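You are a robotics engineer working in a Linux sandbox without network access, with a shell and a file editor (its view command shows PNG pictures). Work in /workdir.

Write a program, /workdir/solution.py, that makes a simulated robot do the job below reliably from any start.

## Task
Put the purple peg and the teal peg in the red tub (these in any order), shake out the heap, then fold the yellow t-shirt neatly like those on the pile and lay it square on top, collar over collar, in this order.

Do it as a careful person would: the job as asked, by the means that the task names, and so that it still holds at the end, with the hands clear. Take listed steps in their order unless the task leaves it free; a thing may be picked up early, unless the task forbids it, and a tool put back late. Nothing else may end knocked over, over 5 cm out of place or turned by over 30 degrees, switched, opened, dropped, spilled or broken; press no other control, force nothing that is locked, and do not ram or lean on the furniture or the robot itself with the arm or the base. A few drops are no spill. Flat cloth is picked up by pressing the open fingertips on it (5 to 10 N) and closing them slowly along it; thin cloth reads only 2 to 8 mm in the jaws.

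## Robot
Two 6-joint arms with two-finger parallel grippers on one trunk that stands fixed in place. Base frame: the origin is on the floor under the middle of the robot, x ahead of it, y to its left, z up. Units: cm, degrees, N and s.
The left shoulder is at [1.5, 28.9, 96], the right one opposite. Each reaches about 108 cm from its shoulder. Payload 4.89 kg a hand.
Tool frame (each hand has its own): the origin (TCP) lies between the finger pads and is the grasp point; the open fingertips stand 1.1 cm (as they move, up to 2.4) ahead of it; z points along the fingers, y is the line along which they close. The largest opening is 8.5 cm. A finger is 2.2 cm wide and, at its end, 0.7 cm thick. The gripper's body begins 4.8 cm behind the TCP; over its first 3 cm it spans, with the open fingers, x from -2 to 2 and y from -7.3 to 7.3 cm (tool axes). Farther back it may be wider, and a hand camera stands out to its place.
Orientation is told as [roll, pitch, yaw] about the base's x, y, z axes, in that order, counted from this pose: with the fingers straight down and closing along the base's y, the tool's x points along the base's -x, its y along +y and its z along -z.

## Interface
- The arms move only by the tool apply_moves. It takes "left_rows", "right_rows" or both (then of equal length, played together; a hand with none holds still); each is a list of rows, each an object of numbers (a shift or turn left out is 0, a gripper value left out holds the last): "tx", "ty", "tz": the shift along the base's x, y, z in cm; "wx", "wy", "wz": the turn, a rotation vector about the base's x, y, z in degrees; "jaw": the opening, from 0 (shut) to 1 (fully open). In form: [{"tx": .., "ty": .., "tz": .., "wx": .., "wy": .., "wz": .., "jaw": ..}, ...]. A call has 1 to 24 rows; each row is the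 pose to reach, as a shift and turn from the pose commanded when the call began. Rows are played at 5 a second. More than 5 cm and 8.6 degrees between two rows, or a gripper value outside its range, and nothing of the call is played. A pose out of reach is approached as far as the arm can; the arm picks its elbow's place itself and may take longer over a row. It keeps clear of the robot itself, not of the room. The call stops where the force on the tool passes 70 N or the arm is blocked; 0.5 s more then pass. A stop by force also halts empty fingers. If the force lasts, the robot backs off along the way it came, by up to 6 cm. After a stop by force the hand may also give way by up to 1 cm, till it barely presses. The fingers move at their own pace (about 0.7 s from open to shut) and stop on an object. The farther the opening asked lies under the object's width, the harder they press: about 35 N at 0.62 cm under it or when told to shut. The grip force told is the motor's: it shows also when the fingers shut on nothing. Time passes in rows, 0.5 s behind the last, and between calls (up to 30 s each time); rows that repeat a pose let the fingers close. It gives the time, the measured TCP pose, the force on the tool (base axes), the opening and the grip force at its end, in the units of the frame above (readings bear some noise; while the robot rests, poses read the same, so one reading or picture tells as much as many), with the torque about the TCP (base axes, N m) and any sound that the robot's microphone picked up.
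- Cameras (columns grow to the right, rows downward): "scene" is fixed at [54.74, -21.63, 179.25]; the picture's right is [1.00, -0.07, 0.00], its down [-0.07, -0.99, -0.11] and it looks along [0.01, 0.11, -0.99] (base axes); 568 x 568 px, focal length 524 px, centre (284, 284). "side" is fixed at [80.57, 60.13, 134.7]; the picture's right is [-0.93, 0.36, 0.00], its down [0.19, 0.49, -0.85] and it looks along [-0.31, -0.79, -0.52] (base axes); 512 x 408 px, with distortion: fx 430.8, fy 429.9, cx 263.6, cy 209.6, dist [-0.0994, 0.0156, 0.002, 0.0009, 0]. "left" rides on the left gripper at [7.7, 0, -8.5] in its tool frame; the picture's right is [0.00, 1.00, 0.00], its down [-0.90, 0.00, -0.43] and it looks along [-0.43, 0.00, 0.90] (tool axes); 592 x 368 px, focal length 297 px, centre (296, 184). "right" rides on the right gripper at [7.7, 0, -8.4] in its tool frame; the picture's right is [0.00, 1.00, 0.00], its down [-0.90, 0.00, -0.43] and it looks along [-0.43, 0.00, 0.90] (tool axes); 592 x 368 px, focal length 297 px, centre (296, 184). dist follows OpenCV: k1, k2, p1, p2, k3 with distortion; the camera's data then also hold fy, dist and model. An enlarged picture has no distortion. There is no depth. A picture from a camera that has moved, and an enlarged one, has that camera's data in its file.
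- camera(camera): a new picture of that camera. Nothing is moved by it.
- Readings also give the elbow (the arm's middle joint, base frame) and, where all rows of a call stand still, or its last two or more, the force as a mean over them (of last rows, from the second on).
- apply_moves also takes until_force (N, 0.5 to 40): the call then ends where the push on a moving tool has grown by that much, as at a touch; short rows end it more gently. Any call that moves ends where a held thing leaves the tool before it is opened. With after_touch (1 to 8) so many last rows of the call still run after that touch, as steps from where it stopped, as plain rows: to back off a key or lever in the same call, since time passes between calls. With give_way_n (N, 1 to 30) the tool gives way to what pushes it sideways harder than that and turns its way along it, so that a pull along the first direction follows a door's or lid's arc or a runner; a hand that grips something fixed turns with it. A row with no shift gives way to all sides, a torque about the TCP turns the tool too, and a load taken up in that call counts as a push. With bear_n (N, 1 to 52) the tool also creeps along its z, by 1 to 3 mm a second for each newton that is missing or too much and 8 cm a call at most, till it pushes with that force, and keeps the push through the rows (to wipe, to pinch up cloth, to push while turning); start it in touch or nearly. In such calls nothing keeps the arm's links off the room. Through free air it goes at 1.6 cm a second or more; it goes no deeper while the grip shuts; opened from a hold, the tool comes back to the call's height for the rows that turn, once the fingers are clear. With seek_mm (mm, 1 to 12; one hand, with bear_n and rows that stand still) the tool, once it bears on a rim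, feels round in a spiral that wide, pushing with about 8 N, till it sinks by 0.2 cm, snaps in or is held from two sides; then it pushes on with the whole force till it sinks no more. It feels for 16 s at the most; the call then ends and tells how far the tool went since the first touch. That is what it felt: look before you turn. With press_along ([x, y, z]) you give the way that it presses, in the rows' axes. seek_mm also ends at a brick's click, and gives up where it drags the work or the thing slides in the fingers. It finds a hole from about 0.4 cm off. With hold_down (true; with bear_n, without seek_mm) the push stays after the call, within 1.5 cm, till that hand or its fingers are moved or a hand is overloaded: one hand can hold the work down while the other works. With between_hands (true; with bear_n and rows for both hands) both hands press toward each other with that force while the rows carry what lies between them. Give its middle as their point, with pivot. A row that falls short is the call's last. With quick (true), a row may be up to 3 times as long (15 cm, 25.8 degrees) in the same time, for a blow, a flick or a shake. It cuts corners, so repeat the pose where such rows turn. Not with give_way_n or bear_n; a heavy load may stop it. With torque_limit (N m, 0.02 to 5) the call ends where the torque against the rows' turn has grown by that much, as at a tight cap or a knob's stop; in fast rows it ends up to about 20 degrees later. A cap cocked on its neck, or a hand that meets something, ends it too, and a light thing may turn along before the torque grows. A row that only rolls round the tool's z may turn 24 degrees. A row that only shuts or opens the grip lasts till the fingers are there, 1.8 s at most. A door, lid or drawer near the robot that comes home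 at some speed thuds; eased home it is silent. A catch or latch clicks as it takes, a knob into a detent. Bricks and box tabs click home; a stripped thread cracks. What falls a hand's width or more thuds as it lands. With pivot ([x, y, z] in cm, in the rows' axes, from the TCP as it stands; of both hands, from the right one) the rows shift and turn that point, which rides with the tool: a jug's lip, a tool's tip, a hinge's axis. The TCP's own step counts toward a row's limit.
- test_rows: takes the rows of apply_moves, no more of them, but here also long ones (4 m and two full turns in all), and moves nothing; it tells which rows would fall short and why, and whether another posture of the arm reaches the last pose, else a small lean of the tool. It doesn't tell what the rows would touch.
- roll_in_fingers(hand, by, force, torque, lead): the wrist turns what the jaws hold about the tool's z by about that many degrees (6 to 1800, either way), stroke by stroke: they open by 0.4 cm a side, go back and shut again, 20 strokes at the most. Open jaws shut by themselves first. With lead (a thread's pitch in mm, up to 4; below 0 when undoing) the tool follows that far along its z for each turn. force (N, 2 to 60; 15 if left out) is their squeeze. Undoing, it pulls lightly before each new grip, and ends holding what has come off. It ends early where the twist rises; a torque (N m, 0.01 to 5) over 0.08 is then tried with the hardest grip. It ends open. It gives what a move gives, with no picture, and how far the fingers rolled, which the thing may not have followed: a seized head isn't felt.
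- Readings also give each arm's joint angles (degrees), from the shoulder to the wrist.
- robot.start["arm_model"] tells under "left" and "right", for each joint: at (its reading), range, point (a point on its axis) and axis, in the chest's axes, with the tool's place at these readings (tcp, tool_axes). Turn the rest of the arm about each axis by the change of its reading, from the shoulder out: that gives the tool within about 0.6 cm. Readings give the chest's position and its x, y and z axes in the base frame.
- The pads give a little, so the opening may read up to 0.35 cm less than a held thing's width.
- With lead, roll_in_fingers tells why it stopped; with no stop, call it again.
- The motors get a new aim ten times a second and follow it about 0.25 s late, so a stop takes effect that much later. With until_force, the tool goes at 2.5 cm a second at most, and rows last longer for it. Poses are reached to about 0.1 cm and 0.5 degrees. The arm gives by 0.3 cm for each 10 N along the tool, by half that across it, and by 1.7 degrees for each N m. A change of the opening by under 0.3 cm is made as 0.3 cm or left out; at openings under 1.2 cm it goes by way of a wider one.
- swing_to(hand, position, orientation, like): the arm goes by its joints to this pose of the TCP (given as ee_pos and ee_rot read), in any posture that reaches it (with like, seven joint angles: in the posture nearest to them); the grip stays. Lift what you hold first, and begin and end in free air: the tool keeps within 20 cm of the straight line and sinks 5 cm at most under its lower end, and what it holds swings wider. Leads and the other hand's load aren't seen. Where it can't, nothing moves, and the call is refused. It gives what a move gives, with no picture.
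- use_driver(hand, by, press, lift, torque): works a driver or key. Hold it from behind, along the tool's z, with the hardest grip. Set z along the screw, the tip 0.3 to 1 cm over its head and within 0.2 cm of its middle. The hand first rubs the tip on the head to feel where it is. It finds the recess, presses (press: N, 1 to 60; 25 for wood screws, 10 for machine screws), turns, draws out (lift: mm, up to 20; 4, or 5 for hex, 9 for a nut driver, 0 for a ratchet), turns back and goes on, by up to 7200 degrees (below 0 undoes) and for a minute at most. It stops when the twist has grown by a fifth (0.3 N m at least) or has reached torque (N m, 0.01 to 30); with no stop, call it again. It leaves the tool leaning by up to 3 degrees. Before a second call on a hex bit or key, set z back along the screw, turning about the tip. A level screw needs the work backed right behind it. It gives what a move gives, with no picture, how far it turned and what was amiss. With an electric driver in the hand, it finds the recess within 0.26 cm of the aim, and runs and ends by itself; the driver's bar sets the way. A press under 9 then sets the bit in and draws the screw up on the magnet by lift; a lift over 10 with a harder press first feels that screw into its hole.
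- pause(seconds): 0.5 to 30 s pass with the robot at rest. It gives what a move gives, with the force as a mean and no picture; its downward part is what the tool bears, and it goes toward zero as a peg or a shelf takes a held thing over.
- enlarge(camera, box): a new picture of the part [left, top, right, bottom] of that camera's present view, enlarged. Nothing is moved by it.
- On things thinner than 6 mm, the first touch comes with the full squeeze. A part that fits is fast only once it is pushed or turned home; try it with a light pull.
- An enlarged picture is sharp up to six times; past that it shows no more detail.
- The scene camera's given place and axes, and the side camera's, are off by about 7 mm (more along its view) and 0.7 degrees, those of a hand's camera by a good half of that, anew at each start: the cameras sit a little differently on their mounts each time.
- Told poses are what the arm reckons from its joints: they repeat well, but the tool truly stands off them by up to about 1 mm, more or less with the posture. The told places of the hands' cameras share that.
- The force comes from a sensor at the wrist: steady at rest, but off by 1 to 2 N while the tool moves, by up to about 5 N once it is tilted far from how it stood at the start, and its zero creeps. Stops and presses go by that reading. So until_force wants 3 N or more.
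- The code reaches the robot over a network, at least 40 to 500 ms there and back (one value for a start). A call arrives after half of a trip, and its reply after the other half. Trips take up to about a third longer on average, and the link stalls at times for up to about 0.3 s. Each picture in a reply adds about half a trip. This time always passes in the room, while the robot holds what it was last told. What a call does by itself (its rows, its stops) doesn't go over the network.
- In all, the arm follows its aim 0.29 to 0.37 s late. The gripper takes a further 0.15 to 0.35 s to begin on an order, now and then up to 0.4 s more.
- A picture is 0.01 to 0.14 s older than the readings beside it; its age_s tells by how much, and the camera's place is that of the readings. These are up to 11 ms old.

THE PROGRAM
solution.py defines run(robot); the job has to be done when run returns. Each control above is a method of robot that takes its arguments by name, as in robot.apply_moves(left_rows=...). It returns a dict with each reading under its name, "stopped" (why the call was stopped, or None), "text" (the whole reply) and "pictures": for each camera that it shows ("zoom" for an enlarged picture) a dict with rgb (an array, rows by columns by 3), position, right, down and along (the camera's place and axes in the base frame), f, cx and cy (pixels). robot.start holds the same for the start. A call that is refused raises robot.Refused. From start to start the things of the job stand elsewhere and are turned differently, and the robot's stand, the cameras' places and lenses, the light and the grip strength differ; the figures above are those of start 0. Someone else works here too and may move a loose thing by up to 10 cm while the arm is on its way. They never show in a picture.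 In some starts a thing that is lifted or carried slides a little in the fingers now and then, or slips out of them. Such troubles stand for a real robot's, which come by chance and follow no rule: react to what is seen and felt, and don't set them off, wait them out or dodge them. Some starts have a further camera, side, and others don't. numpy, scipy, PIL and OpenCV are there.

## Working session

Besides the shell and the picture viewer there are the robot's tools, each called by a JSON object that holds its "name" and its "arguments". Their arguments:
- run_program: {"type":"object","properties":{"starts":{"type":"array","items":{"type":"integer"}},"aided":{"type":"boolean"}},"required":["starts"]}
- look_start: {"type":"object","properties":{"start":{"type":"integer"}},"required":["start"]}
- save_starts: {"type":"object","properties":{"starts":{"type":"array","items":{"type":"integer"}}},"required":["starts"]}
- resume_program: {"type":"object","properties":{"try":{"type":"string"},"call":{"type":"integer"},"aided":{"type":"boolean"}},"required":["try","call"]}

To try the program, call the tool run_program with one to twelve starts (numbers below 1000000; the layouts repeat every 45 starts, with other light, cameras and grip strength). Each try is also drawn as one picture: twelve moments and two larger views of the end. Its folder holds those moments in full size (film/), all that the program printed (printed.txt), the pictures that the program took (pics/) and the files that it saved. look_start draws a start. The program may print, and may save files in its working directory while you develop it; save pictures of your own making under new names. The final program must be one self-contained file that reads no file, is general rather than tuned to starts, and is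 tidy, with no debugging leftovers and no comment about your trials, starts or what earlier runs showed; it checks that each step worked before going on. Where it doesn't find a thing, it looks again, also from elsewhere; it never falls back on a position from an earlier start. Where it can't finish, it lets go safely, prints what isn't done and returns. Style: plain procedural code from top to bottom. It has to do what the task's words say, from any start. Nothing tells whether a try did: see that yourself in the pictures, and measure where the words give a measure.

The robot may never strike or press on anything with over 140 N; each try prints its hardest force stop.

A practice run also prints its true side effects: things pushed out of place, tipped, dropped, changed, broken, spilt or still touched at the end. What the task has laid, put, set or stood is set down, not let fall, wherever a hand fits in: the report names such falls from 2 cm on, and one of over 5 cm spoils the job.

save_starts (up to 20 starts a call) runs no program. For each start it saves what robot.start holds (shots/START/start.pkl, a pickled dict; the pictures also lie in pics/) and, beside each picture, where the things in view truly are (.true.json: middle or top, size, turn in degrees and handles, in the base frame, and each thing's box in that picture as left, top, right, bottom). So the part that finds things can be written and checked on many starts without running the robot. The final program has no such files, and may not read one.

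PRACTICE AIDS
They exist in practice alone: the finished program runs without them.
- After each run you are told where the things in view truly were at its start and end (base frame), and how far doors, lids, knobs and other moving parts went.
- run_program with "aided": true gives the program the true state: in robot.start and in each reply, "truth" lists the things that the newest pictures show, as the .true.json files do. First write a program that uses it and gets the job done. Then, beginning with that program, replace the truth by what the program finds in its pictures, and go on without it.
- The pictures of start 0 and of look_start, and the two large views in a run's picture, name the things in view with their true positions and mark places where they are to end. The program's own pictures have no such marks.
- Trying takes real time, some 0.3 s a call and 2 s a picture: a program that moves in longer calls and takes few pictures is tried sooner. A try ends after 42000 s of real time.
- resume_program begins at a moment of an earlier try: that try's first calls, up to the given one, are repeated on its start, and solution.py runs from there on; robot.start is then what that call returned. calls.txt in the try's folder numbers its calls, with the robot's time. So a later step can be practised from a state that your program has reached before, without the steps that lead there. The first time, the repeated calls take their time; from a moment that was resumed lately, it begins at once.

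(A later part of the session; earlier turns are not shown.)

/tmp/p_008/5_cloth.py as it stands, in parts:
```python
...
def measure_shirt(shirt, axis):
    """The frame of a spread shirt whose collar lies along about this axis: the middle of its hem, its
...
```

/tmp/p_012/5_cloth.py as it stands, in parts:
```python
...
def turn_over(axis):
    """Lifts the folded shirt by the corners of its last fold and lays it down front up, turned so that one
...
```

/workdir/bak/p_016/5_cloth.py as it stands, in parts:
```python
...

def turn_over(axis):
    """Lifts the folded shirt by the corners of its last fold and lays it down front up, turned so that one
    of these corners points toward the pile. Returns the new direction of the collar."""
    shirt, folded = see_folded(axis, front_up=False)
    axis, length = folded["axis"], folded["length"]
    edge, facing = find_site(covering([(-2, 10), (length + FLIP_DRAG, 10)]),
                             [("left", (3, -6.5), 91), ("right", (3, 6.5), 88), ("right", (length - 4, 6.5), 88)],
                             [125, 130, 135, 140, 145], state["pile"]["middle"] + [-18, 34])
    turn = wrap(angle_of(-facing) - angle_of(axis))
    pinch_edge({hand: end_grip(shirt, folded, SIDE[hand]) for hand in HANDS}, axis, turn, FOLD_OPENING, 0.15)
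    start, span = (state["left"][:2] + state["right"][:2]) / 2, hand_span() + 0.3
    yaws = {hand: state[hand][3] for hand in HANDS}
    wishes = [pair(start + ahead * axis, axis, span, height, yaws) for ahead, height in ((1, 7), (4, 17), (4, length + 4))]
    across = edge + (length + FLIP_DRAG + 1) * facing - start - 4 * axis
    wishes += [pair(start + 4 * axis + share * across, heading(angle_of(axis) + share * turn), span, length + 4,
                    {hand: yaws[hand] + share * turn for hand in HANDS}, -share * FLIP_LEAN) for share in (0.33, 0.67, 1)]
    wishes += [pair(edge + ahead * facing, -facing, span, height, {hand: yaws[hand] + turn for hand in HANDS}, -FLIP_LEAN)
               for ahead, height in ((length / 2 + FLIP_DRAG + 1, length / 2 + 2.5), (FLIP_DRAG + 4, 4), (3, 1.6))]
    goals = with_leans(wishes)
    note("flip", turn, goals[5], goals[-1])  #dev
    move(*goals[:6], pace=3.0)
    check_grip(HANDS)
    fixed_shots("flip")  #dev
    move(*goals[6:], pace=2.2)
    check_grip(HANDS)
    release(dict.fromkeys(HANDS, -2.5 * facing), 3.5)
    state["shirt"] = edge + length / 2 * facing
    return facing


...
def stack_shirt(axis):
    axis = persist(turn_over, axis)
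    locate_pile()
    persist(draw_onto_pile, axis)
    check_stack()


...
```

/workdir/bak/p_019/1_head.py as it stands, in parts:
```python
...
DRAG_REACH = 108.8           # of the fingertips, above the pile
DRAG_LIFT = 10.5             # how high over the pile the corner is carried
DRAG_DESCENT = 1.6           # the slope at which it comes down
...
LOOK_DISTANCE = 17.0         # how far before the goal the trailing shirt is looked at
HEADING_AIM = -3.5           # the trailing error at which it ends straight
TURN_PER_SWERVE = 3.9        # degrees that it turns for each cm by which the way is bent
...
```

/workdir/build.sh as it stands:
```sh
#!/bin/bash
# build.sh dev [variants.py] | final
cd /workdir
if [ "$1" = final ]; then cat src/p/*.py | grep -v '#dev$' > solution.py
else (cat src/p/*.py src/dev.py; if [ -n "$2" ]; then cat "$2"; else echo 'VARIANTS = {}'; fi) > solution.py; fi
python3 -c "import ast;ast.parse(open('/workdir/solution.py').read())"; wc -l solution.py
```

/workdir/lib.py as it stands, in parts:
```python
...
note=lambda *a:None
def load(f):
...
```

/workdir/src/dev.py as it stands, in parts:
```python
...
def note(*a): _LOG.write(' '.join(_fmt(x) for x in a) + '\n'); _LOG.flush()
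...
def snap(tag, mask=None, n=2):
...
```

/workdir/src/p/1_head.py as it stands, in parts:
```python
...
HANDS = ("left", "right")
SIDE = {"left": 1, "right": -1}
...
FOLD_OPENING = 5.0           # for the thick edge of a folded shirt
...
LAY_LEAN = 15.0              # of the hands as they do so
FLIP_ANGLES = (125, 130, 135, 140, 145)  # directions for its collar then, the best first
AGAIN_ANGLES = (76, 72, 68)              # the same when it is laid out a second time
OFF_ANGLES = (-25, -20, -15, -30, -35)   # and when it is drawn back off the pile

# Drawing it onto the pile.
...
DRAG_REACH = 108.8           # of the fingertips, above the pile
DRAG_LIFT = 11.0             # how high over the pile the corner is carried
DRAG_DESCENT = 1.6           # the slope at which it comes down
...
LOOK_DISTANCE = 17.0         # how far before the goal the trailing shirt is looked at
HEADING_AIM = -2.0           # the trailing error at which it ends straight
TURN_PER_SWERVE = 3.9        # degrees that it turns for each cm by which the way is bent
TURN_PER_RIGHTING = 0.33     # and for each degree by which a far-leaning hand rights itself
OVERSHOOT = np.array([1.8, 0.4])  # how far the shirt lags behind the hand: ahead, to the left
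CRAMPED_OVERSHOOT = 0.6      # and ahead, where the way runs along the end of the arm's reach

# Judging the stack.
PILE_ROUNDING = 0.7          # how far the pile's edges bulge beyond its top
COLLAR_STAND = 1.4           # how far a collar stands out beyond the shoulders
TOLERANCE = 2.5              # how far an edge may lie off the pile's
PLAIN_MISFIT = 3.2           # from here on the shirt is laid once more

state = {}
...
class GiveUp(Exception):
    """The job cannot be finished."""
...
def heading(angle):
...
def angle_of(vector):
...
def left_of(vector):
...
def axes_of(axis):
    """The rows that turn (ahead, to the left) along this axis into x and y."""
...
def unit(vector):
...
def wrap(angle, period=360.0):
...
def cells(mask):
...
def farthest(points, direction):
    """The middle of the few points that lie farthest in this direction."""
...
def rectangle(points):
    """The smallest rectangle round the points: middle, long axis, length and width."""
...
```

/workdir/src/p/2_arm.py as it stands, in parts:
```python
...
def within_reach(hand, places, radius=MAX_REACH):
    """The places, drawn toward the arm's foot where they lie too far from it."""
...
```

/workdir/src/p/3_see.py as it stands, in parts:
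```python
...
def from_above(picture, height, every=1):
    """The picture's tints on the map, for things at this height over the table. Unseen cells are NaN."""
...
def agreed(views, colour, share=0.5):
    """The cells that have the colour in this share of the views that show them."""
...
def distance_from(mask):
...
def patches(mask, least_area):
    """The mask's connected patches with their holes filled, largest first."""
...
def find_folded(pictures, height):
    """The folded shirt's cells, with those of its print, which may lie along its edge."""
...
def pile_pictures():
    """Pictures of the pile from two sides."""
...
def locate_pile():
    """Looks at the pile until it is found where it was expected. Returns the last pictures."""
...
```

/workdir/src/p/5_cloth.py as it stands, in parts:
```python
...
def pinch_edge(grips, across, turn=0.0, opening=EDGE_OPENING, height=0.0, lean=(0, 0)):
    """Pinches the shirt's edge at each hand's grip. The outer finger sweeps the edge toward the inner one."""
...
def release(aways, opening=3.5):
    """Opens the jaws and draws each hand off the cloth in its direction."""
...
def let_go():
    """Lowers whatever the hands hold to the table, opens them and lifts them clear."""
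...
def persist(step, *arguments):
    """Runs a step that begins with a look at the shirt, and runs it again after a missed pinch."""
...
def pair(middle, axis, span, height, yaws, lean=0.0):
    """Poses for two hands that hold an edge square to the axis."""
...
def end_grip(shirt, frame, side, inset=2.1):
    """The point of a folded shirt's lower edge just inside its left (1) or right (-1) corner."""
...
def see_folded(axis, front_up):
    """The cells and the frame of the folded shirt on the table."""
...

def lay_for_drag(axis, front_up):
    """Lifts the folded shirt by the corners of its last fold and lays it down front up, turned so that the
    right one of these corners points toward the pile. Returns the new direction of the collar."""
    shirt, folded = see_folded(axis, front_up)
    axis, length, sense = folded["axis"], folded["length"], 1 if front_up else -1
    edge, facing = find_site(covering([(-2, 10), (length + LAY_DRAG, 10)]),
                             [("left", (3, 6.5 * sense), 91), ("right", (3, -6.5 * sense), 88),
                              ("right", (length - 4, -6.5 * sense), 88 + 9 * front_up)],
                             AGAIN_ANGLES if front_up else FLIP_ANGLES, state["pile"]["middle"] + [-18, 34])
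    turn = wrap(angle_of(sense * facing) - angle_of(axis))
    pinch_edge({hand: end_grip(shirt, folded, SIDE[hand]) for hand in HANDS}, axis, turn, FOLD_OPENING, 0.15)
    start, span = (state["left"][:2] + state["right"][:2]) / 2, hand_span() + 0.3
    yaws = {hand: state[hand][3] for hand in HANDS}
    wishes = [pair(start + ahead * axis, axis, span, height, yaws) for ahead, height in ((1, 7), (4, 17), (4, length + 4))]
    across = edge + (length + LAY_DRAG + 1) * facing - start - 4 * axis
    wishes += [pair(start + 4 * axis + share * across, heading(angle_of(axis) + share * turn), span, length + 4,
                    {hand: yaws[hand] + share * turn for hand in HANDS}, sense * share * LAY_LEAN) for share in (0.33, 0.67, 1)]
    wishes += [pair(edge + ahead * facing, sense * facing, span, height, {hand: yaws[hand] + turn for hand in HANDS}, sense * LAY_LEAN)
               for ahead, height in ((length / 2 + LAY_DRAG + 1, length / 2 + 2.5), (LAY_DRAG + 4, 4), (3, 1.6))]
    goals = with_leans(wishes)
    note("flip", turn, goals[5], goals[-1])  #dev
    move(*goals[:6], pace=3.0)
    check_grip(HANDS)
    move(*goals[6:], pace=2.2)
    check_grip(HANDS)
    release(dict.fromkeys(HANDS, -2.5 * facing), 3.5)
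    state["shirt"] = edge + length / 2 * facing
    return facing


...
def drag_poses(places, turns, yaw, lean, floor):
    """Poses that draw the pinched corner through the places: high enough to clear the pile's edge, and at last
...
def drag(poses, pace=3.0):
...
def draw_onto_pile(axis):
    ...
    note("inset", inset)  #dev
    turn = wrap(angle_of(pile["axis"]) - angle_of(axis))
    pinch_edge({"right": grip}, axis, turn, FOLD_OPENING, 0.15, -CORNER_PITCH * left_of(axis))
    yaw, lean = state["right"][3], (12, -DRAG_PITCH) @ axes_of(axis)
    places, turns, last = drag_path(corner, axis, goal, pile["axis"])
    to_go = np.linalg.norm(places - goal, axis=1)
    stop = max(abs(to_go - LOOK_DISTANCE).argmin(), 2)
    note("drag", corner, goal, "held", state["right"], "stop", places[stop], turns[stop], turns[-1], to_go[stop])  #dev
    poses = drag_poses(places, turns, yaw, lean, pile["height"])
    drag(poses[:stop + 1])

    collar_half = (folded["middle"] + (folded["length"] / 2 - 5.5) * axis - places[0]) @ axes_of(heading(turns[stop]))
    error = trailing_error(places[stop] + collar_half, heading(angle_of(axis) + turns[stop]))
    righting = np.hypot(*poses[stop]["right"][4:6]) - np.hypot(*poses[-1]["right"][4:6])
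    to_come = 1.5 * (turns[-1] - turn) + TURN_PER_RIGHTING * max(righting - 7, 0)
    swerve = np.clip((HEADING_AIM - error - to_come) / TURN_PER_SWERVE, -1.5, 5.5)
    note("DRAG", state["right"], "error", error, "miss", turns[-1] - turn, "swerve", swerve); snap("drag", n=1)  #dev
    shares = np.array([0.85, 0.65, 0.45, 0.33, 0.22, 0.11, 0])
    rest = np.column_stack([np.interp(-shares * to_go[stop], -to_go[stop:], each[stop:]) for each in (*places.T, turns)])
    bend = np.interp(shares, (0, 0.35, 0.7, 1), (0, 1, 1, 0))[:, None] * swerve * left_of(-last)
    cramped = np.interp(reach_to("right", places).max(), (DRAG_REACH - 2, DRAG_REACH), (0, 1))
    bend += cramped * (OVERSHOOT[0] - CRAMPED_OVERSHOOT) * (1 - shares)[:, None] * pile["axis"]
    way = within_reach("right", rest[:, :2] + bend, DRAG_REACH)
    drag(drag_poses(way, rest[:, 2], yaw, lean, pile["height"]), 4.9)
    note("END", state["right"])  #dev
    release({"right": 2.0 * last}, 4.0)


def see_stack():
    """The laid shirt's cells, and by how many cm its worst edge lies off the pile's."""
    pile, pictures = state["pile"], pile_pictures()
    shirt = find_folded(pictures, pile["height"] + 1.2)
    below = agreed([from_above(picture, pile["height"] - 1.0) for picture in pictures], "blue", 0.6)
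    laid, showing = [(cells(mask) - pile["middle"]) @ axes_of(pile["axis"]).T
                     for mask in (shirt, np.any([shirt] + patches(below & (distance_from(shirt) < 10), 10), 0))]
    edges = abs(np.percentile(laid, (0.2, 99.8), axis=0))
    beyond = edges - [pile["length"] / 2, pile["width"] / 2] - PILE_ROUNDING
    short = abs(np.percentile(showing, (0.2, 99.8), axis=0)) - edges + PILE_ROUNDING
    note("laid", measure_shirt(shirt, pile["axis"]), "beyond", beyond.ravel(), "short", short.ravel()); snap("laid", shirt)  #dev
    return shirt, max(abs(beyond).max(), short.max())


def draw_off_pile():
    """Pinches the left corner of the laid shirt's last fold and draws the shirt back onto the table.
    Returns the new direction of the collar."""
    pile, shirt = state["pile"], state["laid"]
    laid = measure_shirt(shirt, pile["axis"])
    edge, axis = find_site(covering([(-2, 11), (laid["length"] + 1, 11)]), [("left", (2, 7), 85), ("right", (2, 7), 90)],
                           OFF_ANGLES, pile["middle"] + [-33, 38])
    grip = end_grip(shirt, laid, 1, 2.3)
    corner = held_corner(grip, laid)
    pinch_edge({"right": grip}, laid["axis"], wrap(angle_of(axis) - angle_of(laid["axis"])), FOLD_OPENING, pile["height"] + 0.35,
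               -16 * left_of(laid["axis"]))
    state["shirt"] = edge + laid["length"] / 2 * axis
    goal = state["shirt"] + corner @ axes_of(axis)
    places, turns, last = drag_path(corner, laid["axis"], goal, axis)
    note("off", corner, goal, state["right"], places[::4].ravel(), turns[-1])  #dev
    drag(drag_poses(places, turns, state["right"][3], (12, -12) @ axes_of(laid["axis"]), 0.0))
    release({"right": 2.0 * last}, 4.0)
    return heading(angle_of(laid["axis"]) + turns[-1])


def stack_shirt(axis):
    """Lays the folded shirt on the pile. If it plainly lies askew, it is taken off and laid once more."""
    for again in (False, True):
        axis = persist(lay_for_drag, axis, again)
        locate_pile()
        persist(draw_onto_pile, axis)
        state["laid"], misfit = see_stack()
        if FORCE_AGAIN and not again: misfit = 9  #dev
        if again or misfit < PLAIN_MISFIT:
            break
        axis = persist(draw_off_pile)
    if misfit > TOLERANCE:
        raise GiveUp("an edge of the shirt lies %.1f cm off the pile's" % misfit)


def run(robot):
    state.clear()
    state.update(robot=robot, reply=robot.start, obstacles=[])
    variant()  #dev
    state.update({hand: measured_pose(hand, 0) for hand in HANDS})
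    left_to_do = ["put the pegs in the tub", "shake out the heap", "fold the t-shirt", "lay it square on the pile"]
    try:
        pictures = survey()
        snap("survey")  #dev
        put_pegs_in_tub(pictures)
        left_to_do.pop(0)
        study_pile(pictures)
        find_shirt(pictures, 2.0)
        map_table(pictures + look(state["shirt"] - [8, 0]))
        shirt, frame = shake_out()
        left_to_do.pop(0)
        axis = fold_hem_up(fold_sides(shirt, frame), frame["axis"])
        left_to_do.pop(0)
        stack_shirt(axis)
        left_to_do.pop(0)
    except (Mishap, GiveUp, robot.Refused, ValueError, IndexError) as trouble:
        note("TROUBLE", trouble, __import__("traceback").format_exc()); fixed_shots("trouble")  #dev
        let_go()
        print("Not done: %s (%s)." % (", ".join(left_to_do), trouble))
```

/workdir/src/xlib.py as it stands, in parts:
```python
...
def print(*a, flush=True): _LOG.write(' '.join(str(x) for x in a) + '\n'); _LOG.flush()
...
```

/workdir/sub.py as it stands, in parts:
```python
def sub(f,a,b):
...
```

```bash
cd /workdir && cat > /tmp/e21.py <<'EOF'
from sub import sub
H='1_head.py'; C='5_cloth.py'
s=open('/workdir/src/p/5_cloth.py').read()
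a=s.index('def see_stack():'); b=s.index('def run(robot):')
s=s[:a]+'''def see_stack():
    """The cells of the shirt on the pile. Where the top of the pile has been drawn along, its new place is noted."""
    pile, pictures = state["pile"], pile_pictures()
    shirt = find_folded(pictures, pile["height"] + 1.2)
    below = agreed([from_above(picture, pile["height"] - 1.0) for picture in pictures], "blue", 0.6)
    for showing in patches(below & (distance_from(shirt) < 10), 10)[:1]:
        drawn = np.percentile((cells(showing) - pile["middle"]) @ pile["axis"], 0.5) + (pile["length"] + COLLAR_STAND) / 2
        pile["middle"] = pile["middle"] + min(drawn + 0.5, 0) * np.array([1, 0.4]) @ axes_of(pile["axis"])
        note("drawn", drawn)  #dev
    note("laid", measure_shirt(shirt, pile["axis"])); snap("laid", shirt)  #dev
    return shirt


def corner_pull(shirt, side):
    """The pull, back and outward, that brings the left (1) or right (-1) corner of the last fold over the pile's."""
    pile = state["pile"]
    outward = axes_of(pile["axis"]) * [[-1], [side]]
    corner = farthest((cells(shirt) - pile["middle"]) @ outward.T, heading(45))
    note("corner", side, corner)  #dev
    return np.clip([pile["length"] / 2, pile["width"] / 2] - CORNER_ROUNDING - corner, 0, LONGEST_TUG) @ outward


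def tug_corner(shirt, side, pull):
    """Pinches a corner of the laid shirt's last fold and draws it out."""
    pile = state["pile"]
    laid = measure_shirt(shirt, pile["axis"])
    pinch_edge({"right": end_grip(shirt, laid, side, 2.3)}, laid["axis"], 0, FOLD_OPENING, pile["height"] + 0.35)
    held, way = state["right"], pull - PLEAT_SLACK * laid["axis"]
    places = within_reach("right", held[:2] + np.outer((0.4, 1), way))
    drag(drag_poses(places, (0, 0), held[3], held[4:6], pile["height"]), 1.5)
    note("TUG", side, axes_of(pile["axis"]) @ pull, held, state["right"])  #dev
    release({"right": 2.0 * unit(way)}, 4.0)


def square_up():
    """Tugs the near corners of the laid shirt out over those of the pile, and checks its edges."""
    shirt = see_stack()
    for least_pull in LEAST_TUGS:
        pulls = {side: corner_pull(shirt, side) for side in SIDE.values()}
        side = max(pulls, key=lambda each: np.linalg.norm(pulls[each]))
        if np.linalg.norm(pulls[side]) < least_pull:
            break
        try:
            tug_corner(shirt, side, pulls[side])
        except Mishap as missed:
            note("MISSED", missed)  #dev
            let_go()
        shirt = see_stack()
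    pile = state["pile"]
    edges = abs(np.percentile((cells(shirt) - pile["middle"]) @ axes_of(pile["axis"]).T, (0.2, 99.8), axis=0))
    misfit = abs(edges - [pile["length"] / 2, pile["width"] / 2] - PILE_ROUNDING).max()
    note("misfit", misfit, edges.ravel())  #dev
    if misfit > TOLERANCE:
        raise GiveUp("an edge of the shirt lies %.1f cm off the pile's" % misfit)


'''+s[b:]
open('/workdir/src/p/5_cloth.py','w').write(s)
sub(C,'''        stack_shirt(axis)
''','''        axis = persist(turn_over, axis)
        locate_pile()
        persist(draw_onto_pile, axis)
        square_up()
''')
sub(C,'def lay_for_drag(axis, front_up):','def turn_over(axis):')
sub(C,'''    shirt, folded = see_folded(axis, front_up)
    axis, length, sense = folded["axis"], folded["length"], 1 if front_up else -1
''','''    shirt, folded = see_folded(axis, front_up=False)
    axis, length = folded["axis"], folded["length"]
''')
sub(C,'''                             [("left", (3, 6.5 * sense), 91), ("right", (3, -6.5 * sense), 88),
                              ("right", (length - 4, -6.5 * sense), 88 + 9 * front_up)],
                             AGAIN_ANGLES if front_up else FLIP_ANGLES, state["pile"]["middle"] + [-18, 34])
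    turn = wrap(angle_of(sense * facing) - angle_of(axis))
''','''                             [("left", (3, -6.5), 91), ("right", (3, 6.5), 88), ("right", (length - 4, 6.5), 88)],
                             FLIP_ANGLES, state["pile"]["middle"] + [-18, 34])
    turn = wrap(angle_of(-facing) - angle_of(axis))
''')
sub(C,'sense * share * LAY_LEAN)','-share * LAY_LEAN)')
sub(C,'pair(edge + ahead * facing, sense * facing, span, height, {hand: yaws[hand] + turn for hand in HANDS}, sense * LAY_LEAN)','pair(edge + ahead * facing, -facing, span, height, {hand: yaws[hand] + turn for hand in HANDS}, -LAY_LEAN)')
sub(H,'''AGAIN_ANGLES = (76, 72, 68)              # the same when it is laid out a second time
OFF_ANGLES = (-25, -20, -15, -30, -35)   # and when it is drawn back off the pile
''','')
sub(H,'DRAG_LIFT = 11.0 ','DRAG_LIFT = 10.5 ')
sub(H,'HEADING_AIM = -2.0 ','HEADING_AIM = -3.5 ')
sub(H,'''TURN_PER_RIGHTING = 0.33     # and for each degree by which a far-leaning hand rights itself
OVERSHOOT = np.array([1.8, 0.4])  # how far the shirt lags behind the hand: ahead, to the left
CRAMPED_OVERSHOOT = 0.6      # and ahead, where the way runs along the end of the arm's reach
''','''SWERVES = (-1.5, 5.5)        # the most by which it is bent outward and inward
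OVERSHOOT = np.array([1.4, 0.7])  # how far the shirt lags behind the hand: ahead, to the left
CRAMPED_OVERSHOOT = 0.3      # and ahead, where the way runs along the end of the arm's reach
''')
sub(H,'''# Judging the stack.
''','''# Squaring it up there.
PLEAT_SLACK = 1.6            # how far a pinching hand draws back before the cloth follows
LEAST_TUGS = (0.8, 1.3, 1.6) # the shortest pull that is worth a first, a second and a third tug
LONGEST_TUG = 6.0
CORNER_ROUNDING = np.array([0.2, 1.4])  # how far a soft corner lies inside its edges: ahead, aside
''')
sub(H,'''PLAIN_MISFIT = 3.2           # from here on the shirt is laid once more
''','')
sub(C,'''    righting = np.hypot(*poses[stop]["right"][4:6]) - np.hypot(*poses[-1]["right"][4:6])
    to_come = 1.5 * (turns[-1] - turn) + TURN_PER_RIGHTING * max(righting - 7, 0)
    swerve = np.clip((HEADING_AIM - error - to_come) / TURN_PER_SWERVE, -1.5, 5.5)
''','''    wanted = (HEADING_AIM - error - 1.5 * (turns[-1] - turn)) / TURN_PER_SWERVE
    swerve = np.clip(wanted, *SWERVES)
''')
sub(C,'''    poses = drag_poses(places, turns, yaw, lean, pile["height"])
    drag(poses[:stop + 1])
''','''    drag(drag_poses(places, turns, yaw, lean, pile["height"])[:stop + 1])
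''')
sub(C,'''    way = within_reach("right", rest[:, :2] + bend, DRAG_REACH)
''','''    bend += np.clip(0.7 * (wanted - swerve), -3, 0) * left_of(pile["axis"])
    way = within_reach("right", rest[:, :2] + bend, DRAG_REACH)
''')
EOF
PYTHONPATH=/workdir python3 /tmp/e21.py && ./build.sh dev && cat mock.py && sed -n '/^def draw_onto_pile/,/^def see_stack/p' src/p/5_cloth.py
```

```text
1491 solution.py
import pickle,sys,os,json,numpy as np,cv2,time
from scipy.spatial.transform import Rotation as Rot
src=open('/workdir/solution.py').read()
D=np.diag([-1.,1,-1]); HN=('left','right')
def hd(a): return np.array([np.cos(np.radians(a)),np.sin(np.radians(a))])
def lf(v): return np.array([-v[1],v[0]])
def rect(c,yaw,a,b): e=hd(yaw);f=lf(e); return np.array([c+e*a/2*i+f*b/2*j for i,j in((1,1),(-1,1),(-1,-1),(1,-1))])
def layout(no):
    tr={}
    for c in ('scene','left','right','side'):
        for t in json.load(open(f'/workdir/shots/{no}/pics/000_{c}.true.json'))['things']: tr[t['name']]=t
    return {**pickle.load(open('/workdir/layouts.pkl','rb'))[no],**tr}
class Refused(Exception): pass
class R:
    Refused=Refused
    def __init__(s,no,g):
        s.g=g; s.start=pickle.load(open(f'/workdir/shots/{no}/start.pkl','rb')); tr=layout(no); s.no=no
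        s.H=H=np.array(tr['yellow t-shirt']['centre'][:2]); get=lambda k,d:(np.array(tr[k]['centre'][:2]),tr[k]['yaw']) if k in tr else d
        s.o={'tub':get('red tub',0),'purple':get('purple peg',0),'teal':get('teal peg',0),'basket':get('small washing basket',(H+[-8,32],-135)),'pile':get('folded blue t-shirt',(H+[22.5,-38.5],-42))}
        s.p={h:(np.array(s.start[h+'_ee_pos']),Rot.from_euler('xyz',s.start[h+'_ee_rot'],degrees=True).as_matrix()@D) for h in HN}
        s.w={h:8.5 for h in HN}; s.held={h:None for h in HN}; s.t=0; s.stage=0; s.sg=1 if tr['yellow t-shirt']['neck'][0]>H[0] else -1; s.worst=0
        s.shirt=[(H+s.sg*np.array([[11.5,-5],[10.5,3.5],[4,4],[0,9],[-8,4],[-12,2],[-9,-3],[-3,-7]]),0,0.6,(205,175,70)),(rect(H,0,9,8),0,9,(205,175,70))]
    def rep(s,stopped=None):
        r={'clock':round(s.t,1),'text':'','stopped':stopped,'pictures':{}}
        for h in HN:
            r[h+'_ee_pos']=s.p[h][0].tolist(); r[h+'_ee_rot']=Rot.from_matrix(s.p[h][1]@D).as_euler('xyz',degrees=True).tolist(); r[h+'_width']=s.w[h]; r[h+'_contact_force']=[0,0,0]; r[h+'_finger_force']=0
        return r
    def tip(s,h): return s.p[h][0]+2.4*s.p[h][1][:,2]
    def released(s):
        Y=(205,175,70); a,b=s.tip('left')[:2],s.tip('right')[:2]; m=(a+b)/2; l=(a-b)/np.linalg.norm(a-b); ax=-lf(l); s.stage+=1
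        if s.stage==3 and s.g.get('FORCE_REDO') and not hasattr(s,'redone'): s.stage=1; s.redone=1; s.sg=-1
        P=lambda pts,o,ax:np.array([o+p*ax+q*lf(ax) for p,q in pts])
        if s.stage==1:
            s.shirt=[(P([(-1,20),(4,19),(23,14.5),(23,-14.5),(4,-19),(-1,-20)],m,ax),0,.6,Y)]
            s.shirt+=[(P([(1,2),(4,2),(4,-2),(1,-2)],m,ax),.6,.6,(225,85,55))] if s.sg>0 else [(P([(1,8),(4,8),(4,-8),(1,-8)],m,ax),.6,.6,(225,220,210))]
        else:
            if s.stage==2: s.fr=(m-2.7*ax,ax)
            half=lambda f:[(0,6.6),(40,8.6),(41,6),(39,0)] if f else [(0,15.5),(25,15.5),(23,18.5),(31,22.5),(38.5,15.5),(41,6),(39,0)]
            if s.stage<6: s.shirt=[(P(half(s.stage>3)+[(p,-q) for p,q in half(s.stage>4)[::-1]],*s.fr),0,.6,Y)]

            if s.stage==6: s.shirt=[(P([(-17,7.6),(4,8.8),(4,-8.8),(-17,-7.6)],m,ax),0,2,Y)]
            if s.stage==7: s.shirt=[(P([(-3,8.3),(19,9.3),(19,-9.3),(-3,-8.3)],m,-ax),0,2,Y),(P([(-1,7),(2,7),(2,-7),(-1,-7)],m,-ax),2,2,(225,220,210))]
            if s.stage in(8,11):
                c,y=s.o['pile']; s.shirt=[(P([(-11,9.5),(11,9.5),(11,-9.5),(-11,-9.5)],c,hd(y+90)),4.2,6.3,Y)]
            W=(225,220,210)
            if s.stage==9:
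                y=np.degrees(np.arctan2(-s.p['right'][1][1,0],-s.p['right'][1][0,0])); ax=hd((y+90+90)%180-90); m=b-7*lf(ax)
            if s.stage in(9,10): s.shirt=[(P([(-3,8.3),(19,9.3),(19,-9.3),(-3,-8.3)],m,ax),0,2,Y),(P([(-1,7),(2,7),(2,-7),(-1,-7)],m,ax),2,2,W)]
    def apply_moves(s,until_force=None,quick=False,**k):
        n=None; base=dict(s.p); stopped=None; k={h:k[h+'_rows'] for h in HN if h+'_rows' in k}; ns={len(v) for v in k.values()}
        assert len(ns)==1 and 1<=min(ns)<=24,ns
        for i in range(min(ns)):
            rel=False; s.t+=.2
            for h,rows in k.items():
                w=rows[i]; p=base[h][0]+[w['tx'],w['ty'],w['tz']]; Rr=Rot.from_rotvec(np.radians([w['wx'],w['wy'],w['wz']])).as_matrix()@base[h][1]
                q=3 if quick else 1
                assert np.linalg.norm(p-s.p[h][0])<=5*q and np.degrees(Rot.from_matrix(Rr@s.p[h][1].T).magnitude())<=8.6*q,'step'
                s.p[h]=(p,Rr); t=s.tip(h)
                fl=78.2 if np.linalg.norm(t[:2]-s.o['pile'][0])<9 else 74
                if until_force and until_force<20 and t[2]<fl: s.p[h]=(p+[0,0,fl-t[2]],Rr); stopped='touch'
                if s.held[h] in s.o: s.o[s.held[h]]=(t[:2],np.degrees(np.arctan2(-Rr[1,0],-Rr[0,0])))
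                if 'jaw' in w:
                    assert 0<=w['jaw']<=1; j=w['jaw']*8.5
                    if j<1.4 and not s.held[h] and t[2]<80:
                        for c in ('purple','teal'):
                            if np.linalg.norm(t[:2]-s.o[c][0])<1.5: s.held[h]=c
                        if j<.1 and not s.held[h] and np.linalg.norm(s.o['tub'][0]-s.o['teal'][0])<6 and t[2]<(80 if s.stage==8 else 76): s.held[h]='cloth'
                    if j>2 and s.held[h]: rel|=s.held[h]=='cloth'; s.held[h]=None
                    s.w[h]=j if not s.held[h] else .4 if s.held[h]=='cloth' else 1.64
            if until_force==3 and np.linalg.norm(s.tip('left')-s.tip('right'))>(28 if s.stage==1 else 41): stopped='taut'
            if rel and not getattr(s,'slipped',0)==1: s.released()
            elif rel: s.slipped=2
            if os.environ.get('SLIP')==str(s.stage) and not hasattr(s,'slipped') and s.held['right']=='cloth' and s.tip('right')[2]>float(os.environ.get('Z',80)):
                s.held['right']=None; s.w['right']=0; s.slipped=1 if s.held['left'] else 2; stopped='the held thing left the tool'
            s.check()
            if stopped: break
        s.t+=.7
        return s.rep(stopped)
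    def check(s):
        g=s.g; st=g['state']
        if 'table' not in st: return
        old=st['reply']; st['reply']=s.rep(); sh=[g['arm_balls'](h,g['measured_pose'](h,st[h][3])[None]) for h in HN]; o=g['overlap'](sh[0][0],sh[1][0])[0]
        if max(o,sh[0][1][0],sh[1][1][0])>0.9: s.bad.append((round(s.t,1),[f for f in (sys._getframe(i).f_code.co_name for i in (3,4,5)) if f not in('play','move')][0],s.stage,round(o,1),round(sh[0][1][0],1),round(sh[1][1][0],1)))
        st['reply']=old
    def camera(s,camera):
        p=dict(s.start['pictures'][camera])
        if camera in HN:
            t,Rr=s.p[camera]; p.update(position=t+Rr@[7.7,0,-8.5],right=Rr@[0,1,0],down=Rr@[-.903,0,-.43],along=Rr@[-.43,0,.903])
            im=np.full((368,592,3),(120,117,110),'u1')
            def draw(poly,z0,z1,col):
                poly=np.vstack([np.linspace(a,b,40) for a,b in zip(poly,np.roll(poly,-1,0))]); out=[]
                for z in np.linspace(z0,z1,max(1,int((z1-z0)*2))):
                    d=np.c_[poly,np.full(len(poly),74+z)]-p['position']; w=d@p['along']; ok=w>2
                    if ok.sum()>2: cv2.fillPoly(im,[np.rint(np.c_[p['cx']+p['f']*(d@p['right'])/w,p['cy']+p['f']*(d@p['down'])/w][ok]*8).astype('i4')],col,cv2.LINE_AA,3)
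            c=s.H+[-49,7]; u=hd(-45);v=hd(45)
            draw(np.array([c,c+u*160,c+u*160+v*72,c+v*72]),0,0,(200,170,125))
            draw(rect(*s.o['basket'],28,19),0,8.5,(225,222,210)); draw(rect(*s.o['tub'],15,9),0,3,(175,65,50))
            draw(rect(*s.o['pile'],18.9,22.9),0,2.1,(50,85,55)); draw(rect(*s.o['pile'],18.9,22.9),2.1,4.2,(85,130,190))
            c,y=s.o['pile']; draw(np.array([c+a*hd(y+90)+b*hd(y) for a,b in [(9,5),(6,0),(9,-5),(6.8,0)]]),4.2,4.2,(60,95,150))
            for k,col in (('purple',(140,85,185)),('teal',(55,165,150))):
                if k not in s.held.values(): draw(rect(*s.o[k],8.4,1.8),0,1.6,col)
            if 'cloth' not in s.held.values():
                for l in s.shirt: draw(*l)
            elif s.stage in(7,10):
                y=np.degrees(np.arctan2(-s.p['right'][1][1,0],-s.p['right'][1][0,0])); draw(s.tip('right')[:2]+np.array([[-3,-2.8],[19,-3],[19,15.5],[-3,14]])@np.array([hd(y+90),hd(y+180)]),0,2,(205,175,70))
            p['rgb']=im
        r=s.rep(); r['pictures']={camera:p}; s.t+=.3; return r
    def enlarge(s,camera,box): assert box[0]<box[2] and box[1]<box[3],box; r=s.camera(camera); r['pictures']={'zoom':r['pictures'][camera]}; return r
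    def pause(s,seconds): s.t+=seconds; return s.rep()
if __name__=='__main__':
  for no in map(int,sys.argv[1:]):
    d=f'/tmp/mk/x_start{no}'; os.makedirs(d,exist_ok=True); os.chdir(d); os.system('rm -f *'); g={}; exec(compile(src,'solution.py','exec'),g)
    g.update(eval(os.environ.get('V','{}'))); r=R(no%45,g); r.bad=[]; t0=time.process_time(); g['run'](r)
    bad={}
    for b in [b for b in r.bad if 'peg' not in b[1]]: k=b[1:3]; bad[k]=np.maximum(bad.get(k,0),b[3:]).round(1)
    print('start',no,'sim',round(r.t),'cpu',round(time.process_time()-t0,1),'stage',r.stage,{k:v.tolist() for k,v in bad.items()})
def draw_onto_pile(axis):
    """Pinches the right corner of the last fold and draws the shirt by it up onto the pile. The hand pinches
    with a lean, so that righting it raises the other corner too. Near the end the left hand looks how the
    shirt trails, and the rest of the way is bent to set it straight."""
    shirt, folded = see_folded(axis, front_up=True)
    axis, pile = folded["axis"], state["pile"]
    for inset in np.arange(2.3, 5.5, 0.5):
        grip = end_grip(shirt, folded, -1, inset)
        corner = held_corner(grip, folded)
        goal = pile["middle"] + (corner - OVERSHOOT) @ axes_of(pile["axis"])
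        if reach_to("right", goal) < MAX_REACH:
            break
    note("inset", inset)  #dev
    turn = wrap(angle_of(pile["axis"]) - angle_of(axis))
    pinch_edge({"right": grip}, axis, turn, FOLD_OPENING, 0.15, -CORNER_PITCH * left_of(axis))
    yaw, lean = state["right"][3], (12, -DRAG_PITCH) @ axes_of(axis)
    places, turns, last = drag_path(corner, axis, goal, pile["axis"])
    to_go = np.linalg.norm(places - goal, axis=1)
    stop = max(abs(to_go - LOOK_DISTANCE).argmin(), 2)
    note("drag", corner, goal, "held", state["right"], "stop", places[stop], turns[stop], turns[-1], to_go[stop])  #dev
    drag(drag_poses(places, turns, yaw, lean, pile["height"])[:stop + 1])

    collar_half = (folded["middle"] + (folded["length"] / 2 - 5.5) * axis - places[0]) @ axes_of(heading(turns[stop]))
    error = trailing_error(places[stop] + collar_half, heading(angle_of(axis) + turns[stop]))
    wanted = (HEADING_AIM - error - 1.5 * (turns[-1] - turn)) / TURN_PER_SWERVE
    swerve = np.clip(wanted, *SWERVES)
    note("DRAG", state["right"], "error", error, "miss", turns[-1] - turn, "swerve", swerve); snap("drag", n=1)  #dev
    shares = np.array([0.85, 0.65, 0.45, 0.33, 0.22, 0.11, 0])
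    rest = np.column_stack([np.interp(-shares * to_go[stop], -to_go[stop:], each[stop:]) for each in (*places.T, turns)])
    bend = np.interp(shares, (0, 0.35, 0.7, 1), (0, 1, 1, 0))[:, None] * swerve * left_of(-last)
    cramped = np.interp(reach_to("right", places).max(), (DRAG_REACH - 2, DRAG_REACH), (0, 1))
    bend += cramped * (OVERSHOOT[0] - CRAMPED_OVERSHOOT) * (1 - shares)[:, None] * pile["axis"]
    bend += np.clip(0.7 * (wanted - swerve), -3, 0) * left_of(pile["axis"])
    way = within_reach("right", rest[:, :2] + bend, DRAG_REACH)
    drag(drag_poses(way, rest[:, 2], yaw, lean, pile["height"]), 4.9)
    note("END", state["right"])  #dev
    release({"right": 2.0 * last}, 4.0)


def see_stack():
```

```bash
cd /workdir && cat > /tmp/pro.py <<'EOF'
import re,glob,sys,pickle,numpy as np
exec(open('/workdir/lib.py').read())
np.set_printoptions(precision=1,suppress=True,linewidth=220,floatmode='fixed')
def arr(s): return np.array([float(x) for x in s.split()])
for run in sys.argv[1].split(','):
 for dn in sorted(glob.glob(f'/workdir/runs/{run}_start*')):
  n=dn.split('start')[-1]; fs=sorted(glob.glob(dn+'/*_bundle.pkl'))
  if len(fs)<2: continue
  L=open(dn+'/log.txt').read(); S=re.findall(r'\nstrip \{origin:\[(.*?)\] axis:<(.*?)> width:(\S+) length:(\S+)',L)[-1]
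  o,ax=arr(S[0]),heading(float(S[1]))
  m=np.unpackbits(pickle.load(open(fs[0],'rb'))['mask']).reshape(480,600)>0; P=(cells(m)-o)@axes_of(ax).T
  m2=np.unpackbits(pickle.load(open(fs[1],'rb'))['mask']).reshape(480,600)>0; r=rectangle(cells(m2)); r1=rectangle(cells(m))
  ws=re.findall(r'pinch<pinch_edge n5 .*? w(\S+) .*? w(\S+)',L.split('\nstrip')[-1])[0]
  print(run,n.ljust(3),'strip %.1f x %.1f'%(float(S[2]),float(S[3])),'left %.1f right %.1f'%(P[:,1].max(),-P[:,1].min()),'len %.1f'%np.ptp(P[:,0]),'rect1 %.1f x %.1f fill %.2f'%(r1['width'],r1['length'],m.sum()/16/r1['width']/r1['length']),'rect2 %.1f x %.1f fill %.2f'%(r['width'],r['length'],m2.sum()/16/r['width']/r['length']),ws)
EOF
python3 /tmp/pro.py 017,018,019,020
```

```text
017 26  strip 14.6 x 42.6 left 7.1 right 8.5 len 23.0 rect1 15.5 x 23.0 fill 0.93 rect2 16.3 x 25.2 fill 0.90 ('0.48', '0.57')
017 27  strip 15.1 x 42.3 left 8.3 right 8.9 len 22.4 rect1 17.1 x 22.4 fill 0.94 rect2 18.5 x 24.9 fill 0.91 ('0.20', '0.29')
017 28  strip 15.5 x 43.1 left 9.0 right 10.2 len 21.8 rect1 18.5 x 22.0 fill 0.92 rect2 19.8 x 24.9 fill 0.88 ('0.36', '0.44')
017 29  strip 15.2 x 43.2 left 8.2 right 8.9 len 22.0 rect1 16.7 x 21.9 fill 0.96 rect2 18.4 x 23.5 fill 0.88 ('0.40', '0.44')
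017 315 strip 15.2 x 42.2 left 8.7 right 9.6 len 22.4 rect1 18.2 x 22.2 fill 0.93 rect2 19.8 x 25.0 fill 0.90 ('0.53', '0.53')
017 318 strip 14.0 x 42.7 left 6.9 right 8.3 len 22.6 rect1 15.1 x 22.6 fill 0.95 rect2 16.0 x 24.7 fill 0.91 ('0.36', '0.36')
017 319 strip 16.1 x 41.6 left 8.8 right 9.1 len 22.1 rect1 17.8 x 22.1 fill 0.94 rect2 19.0 x 23.7 fill 0.89 ('0.49', '0.49')
017 323 strip 15.3 x 43.7 left 9.0 right 9.3 len 21.3 rect1 18.3 x 21.2 fill 0.91 rect2 19.2 x 22.3 fill 0.89 ('0.39', '0.39')
017 326 strip 14.2 x 43.5 left 8.3 right 8.6 len 22.8 rect1 16.9 x 22.6 fill 0.92 rect2 18.2 x 24.6 fill 0.91 ('0.40', '0.43')
017 329 strip 14.1 x 42.5 left 8.1 right 7.9 len 21.3 rect1 16.0 x 21.2 fill 0.96 rect2 16.8 x 23.4 fill 0.91 ('0.48', '0.44')
017 335 strip 15.7 x 43.5 left 9.2 right 9.8 len 21.7 rect1 18.9 x 21.7 fill 0.93 rect2 19.9 x 23.9 fill 0.87 ('0.20', '0.24')
017 337 strip 16.2 x 43.0 left 8.6 right 9.8 len 21.8 rect1 18.0 x 21.9 fill 0.93 rect2 18.9 x 23.6 fill 0.89 ('0.45', '0.53')
018 363 strip 14.6 x 42.9 left 7.8 right 8.3 len 21.9 rect1 16.0 x 21.7 fill 0.95 rect2 17.2 x 23.9 fill 0.92 ('0.32', '0.29')
018 368 strip 14.8 x 43.0 left 8.7 right 8.7 len 21.9 rect1 17.4 x 21.9 fill 0.94 rect2 18.1 x 23.8 fill 0.92 ('0.23', '0.31')
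018 369 strip 14.2 x 43.9 left 8.5 right 8.8 len 23.2 rect1 17.3 x 23.2 fill 0.87 rect2 18.5 x 21.9 fill 0.90 ('0.23', '0.21')
018 371 strip 15.2 x 42.7 left 8.8 right 9.0 len 22.1 rect1 17.8 x 22.0 fill 0.92 rect2 19.7 x 24.4 fill 0.87 ('0.36', '0.43')
018 373 strip 15.7 x 42.7 left 9.1 right 9.1 len 22.4 rect1 18.2 x 22.2 fill 0.90 rect2 20.4 x 23.3 fill 0.88 ('0.27', '0.27')
018 376 strip 15.5 x 42.8 left 8.3 right 8.7 len 22.5 rect1 16.5 x 22.2 fill 0.95 rect2 17.4 x 24.9 fill 0.91 ('0.51', '0.37')
018 377 strip 14.4 x 43.2 left 8.3 right 9.0 len 20.9 rect1 17.1 x 21.1 fill 0.94 rect2 17.8 x 23.3 fill 0.91 ('0.19', '0.32')
018 380 strip 16.1 x 41.8 left 9.4 right 8.6 len 21.5 rect1 18.0 x 21.5 fill 0.93 rect2 18.6 x 22.8 fill 0.91 ('0.59', '0.41')
018 385 strip 14.6 x 43.7 left 8.4 right 9.3 len 22.1 rect1 17.7 x 22.1 fill 0.91 rect2 17.7 x 23.3 fill 0.91 ('0.36', '0.29')
018 386 strip 15.6 x 42.7 left 8.8 right 8.7 len 21.4 rect1 17.5 x 21.2 fill 0.93 rect2 18.4 x 22.6 fill 0.90 ('0.34', '0.46')
018 389 strip 14.9 x 42.5 left 7.7 right 8.8 len 22.1 rect1 16.0 x 21.6 fill 0.95 rect2 17.5 x 23.4 fill 0.91 ('0.52', '0.40')
019 406 strip 15.2 x 43.5 left 8.6 right 8.5 len 22.0 rect1 17.0 x 22.0 fill 0.95 rect2 18.8 x 24.9 fill 0.89 ('0.40', '0.55')
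019 407 strip 15.7 x 41.7 left 8.8 right 9.3 len 21.0 rect1 17.8 x 21.2 fill 0.94 rect2 20.0 x 22.9 fill 0.88 ('0.35', '0.45')
019 408 strip 13.8 x 42.6 left 7.4 right 9.0 len 22.2 rect1 16.0 x 22.2 fill 0.92 rect2 16.6 x 25.3 fill 0.88 ('0.31', '0.43')
019 409 strip 14.3 x 42.2 left 8.9 right 8.7 len 22.0 rect1 17.5 x 21.8 fill 0.89 rect2 18.3 x 23.5 fill 0.86 ('0.49', '0.35')
019 416 strip 14.5 x 42.7 left 9.1 right 8.7 len 23.3 rect1 17.5 x 23.2 fill 0.89 rect2 17.6 x 26.3 fill 0.84 ('0.22', '0.40')
019 420 strip 14.6 x 42.7 left 8.6 right 8.8 len 22.7 rect1 17.4 x 22.7 fill 0.92 rect2 18.4 x 24.8 fill 0.91 ('0.21', '0.21')
019 424 strip 15.8 x 41.5 left 8.9 right 8.6 len 21.1 rect1 17.5 x 20.7 fill 0.92 rect2 19.0 x 23.9 fill 0.90 ('0.32', '0.56')
019 426 strip 15.4 x 43.1 left 8.7 right 8.7 len 20.9 rect1 17.3 x 20.9 fill 0.95 rect2 18.0 x 22.9 fill 0.94 ('0.19', '0.34')
019 431 strip 15.1 x 42.6 left 8.3 right 8.6 len 22.2 rect1 16.8 x 22.1 fill 0.94 rect2 18.0 x 23.8 fill 0.90 ('0.28', '0.40')
019 434 strip 15.3 x 42.7 left 8.8 right 8.8 len 21.6 rect1 17.6 x 21.6 fill 0.93 rect2 18.3 x 24.4 fill 0.91 ('0.35', '0.40')
020 30  strip 15.3 x 43.0 left 8.2 right 8.9 len 22.1 rect1 16.8 x 22.2 fill 0.93 rect2 18.2 x 24.3 fill 0.86 ('0.35', '0.43')
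020 31  strip 15.4 x 40.9 left 13.4 right 7.9 len 22.8 rect1 21.1 x 22.8 fill 0.79 rect2 20.9 x 23.7 fill 0.83 ('0.48', '0.60')
020 32  strip 15.1 x 43.2 left 8.1 right 8.8 len 21.4 rect1 16.8 x 21.5 fill 0.93 rect2 17.7 x 24.4 fill 0.87 ('0.36', '0.40')
020 33  strip 15.1 x 43.1 left 8.6 right 8.9 len 22.0 rect1 17.2 x 22.0 fill 0.92 rect2 18.6 x 25.1 fill 0.89 ('0.38', '0.56')
020 34  strip 15.8 x 42.1 left 8.7 right 9.4 len 23.2 rect1 18.0 x 23.1 fill 0.92 rect2 19.0 x 23.9 fill 0.91 ('0.29', '0.40')
020 453 strip 14.3 x 43.1 left 7.6 right 8.9 len 21.6 rect1 16.2 x 21.7 fill 0.93 rect2 18.5 x 24.4 fill 0.84 ('0.39', '0.60')
020 461 strip 14.9 x 42.7 left 8.0 right 9.2 len 22.3 rect1 17.1 x 22.3 fill 0.92 rect2 18.1 x 24.9 fill 0.89 ('0.20', '0.48')
020 463 strip 15.6 x 43.6 left 9.3 right 9.5 len 22.2 rect1 18.8 x 22.2 fill 0.87 rect2 20.5 x 24.2 fill 0.86 ('0.29', '0.36')
020 471 strip 14.5 x 41.5 left 8.5 right 7.8 len 20.9 rect1 16.3 x 20.9 fill 0.95 rect2 17.8 x 23.7 fill 0.90 ('0.43', '0.50')
020 475 strip 15.5 x 43.4 left 9.8 right 8.5 len 21.4 rect1 18.0 x 21.2 fill 0.91 rect2 20.2 x 23.0 fill 0.84 ('0.40', '0.56')
020 476 strip 15.4 x 42.9 left 8.5 right 7.9 len 22.8 rect1 16.5 x 22.8 fill 0.93 rect2 18.3 x 23.6 fill 0.90 ('0.32', '0.51')
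020 479 strip 17.4 x 43.2 left 9.1 right 11.4 len 24.5 rect1 19.9 x 24.5 fill 0.87 rect2 19.8 x 27.6 fill 0.88 ('0.17', '0.19')
```

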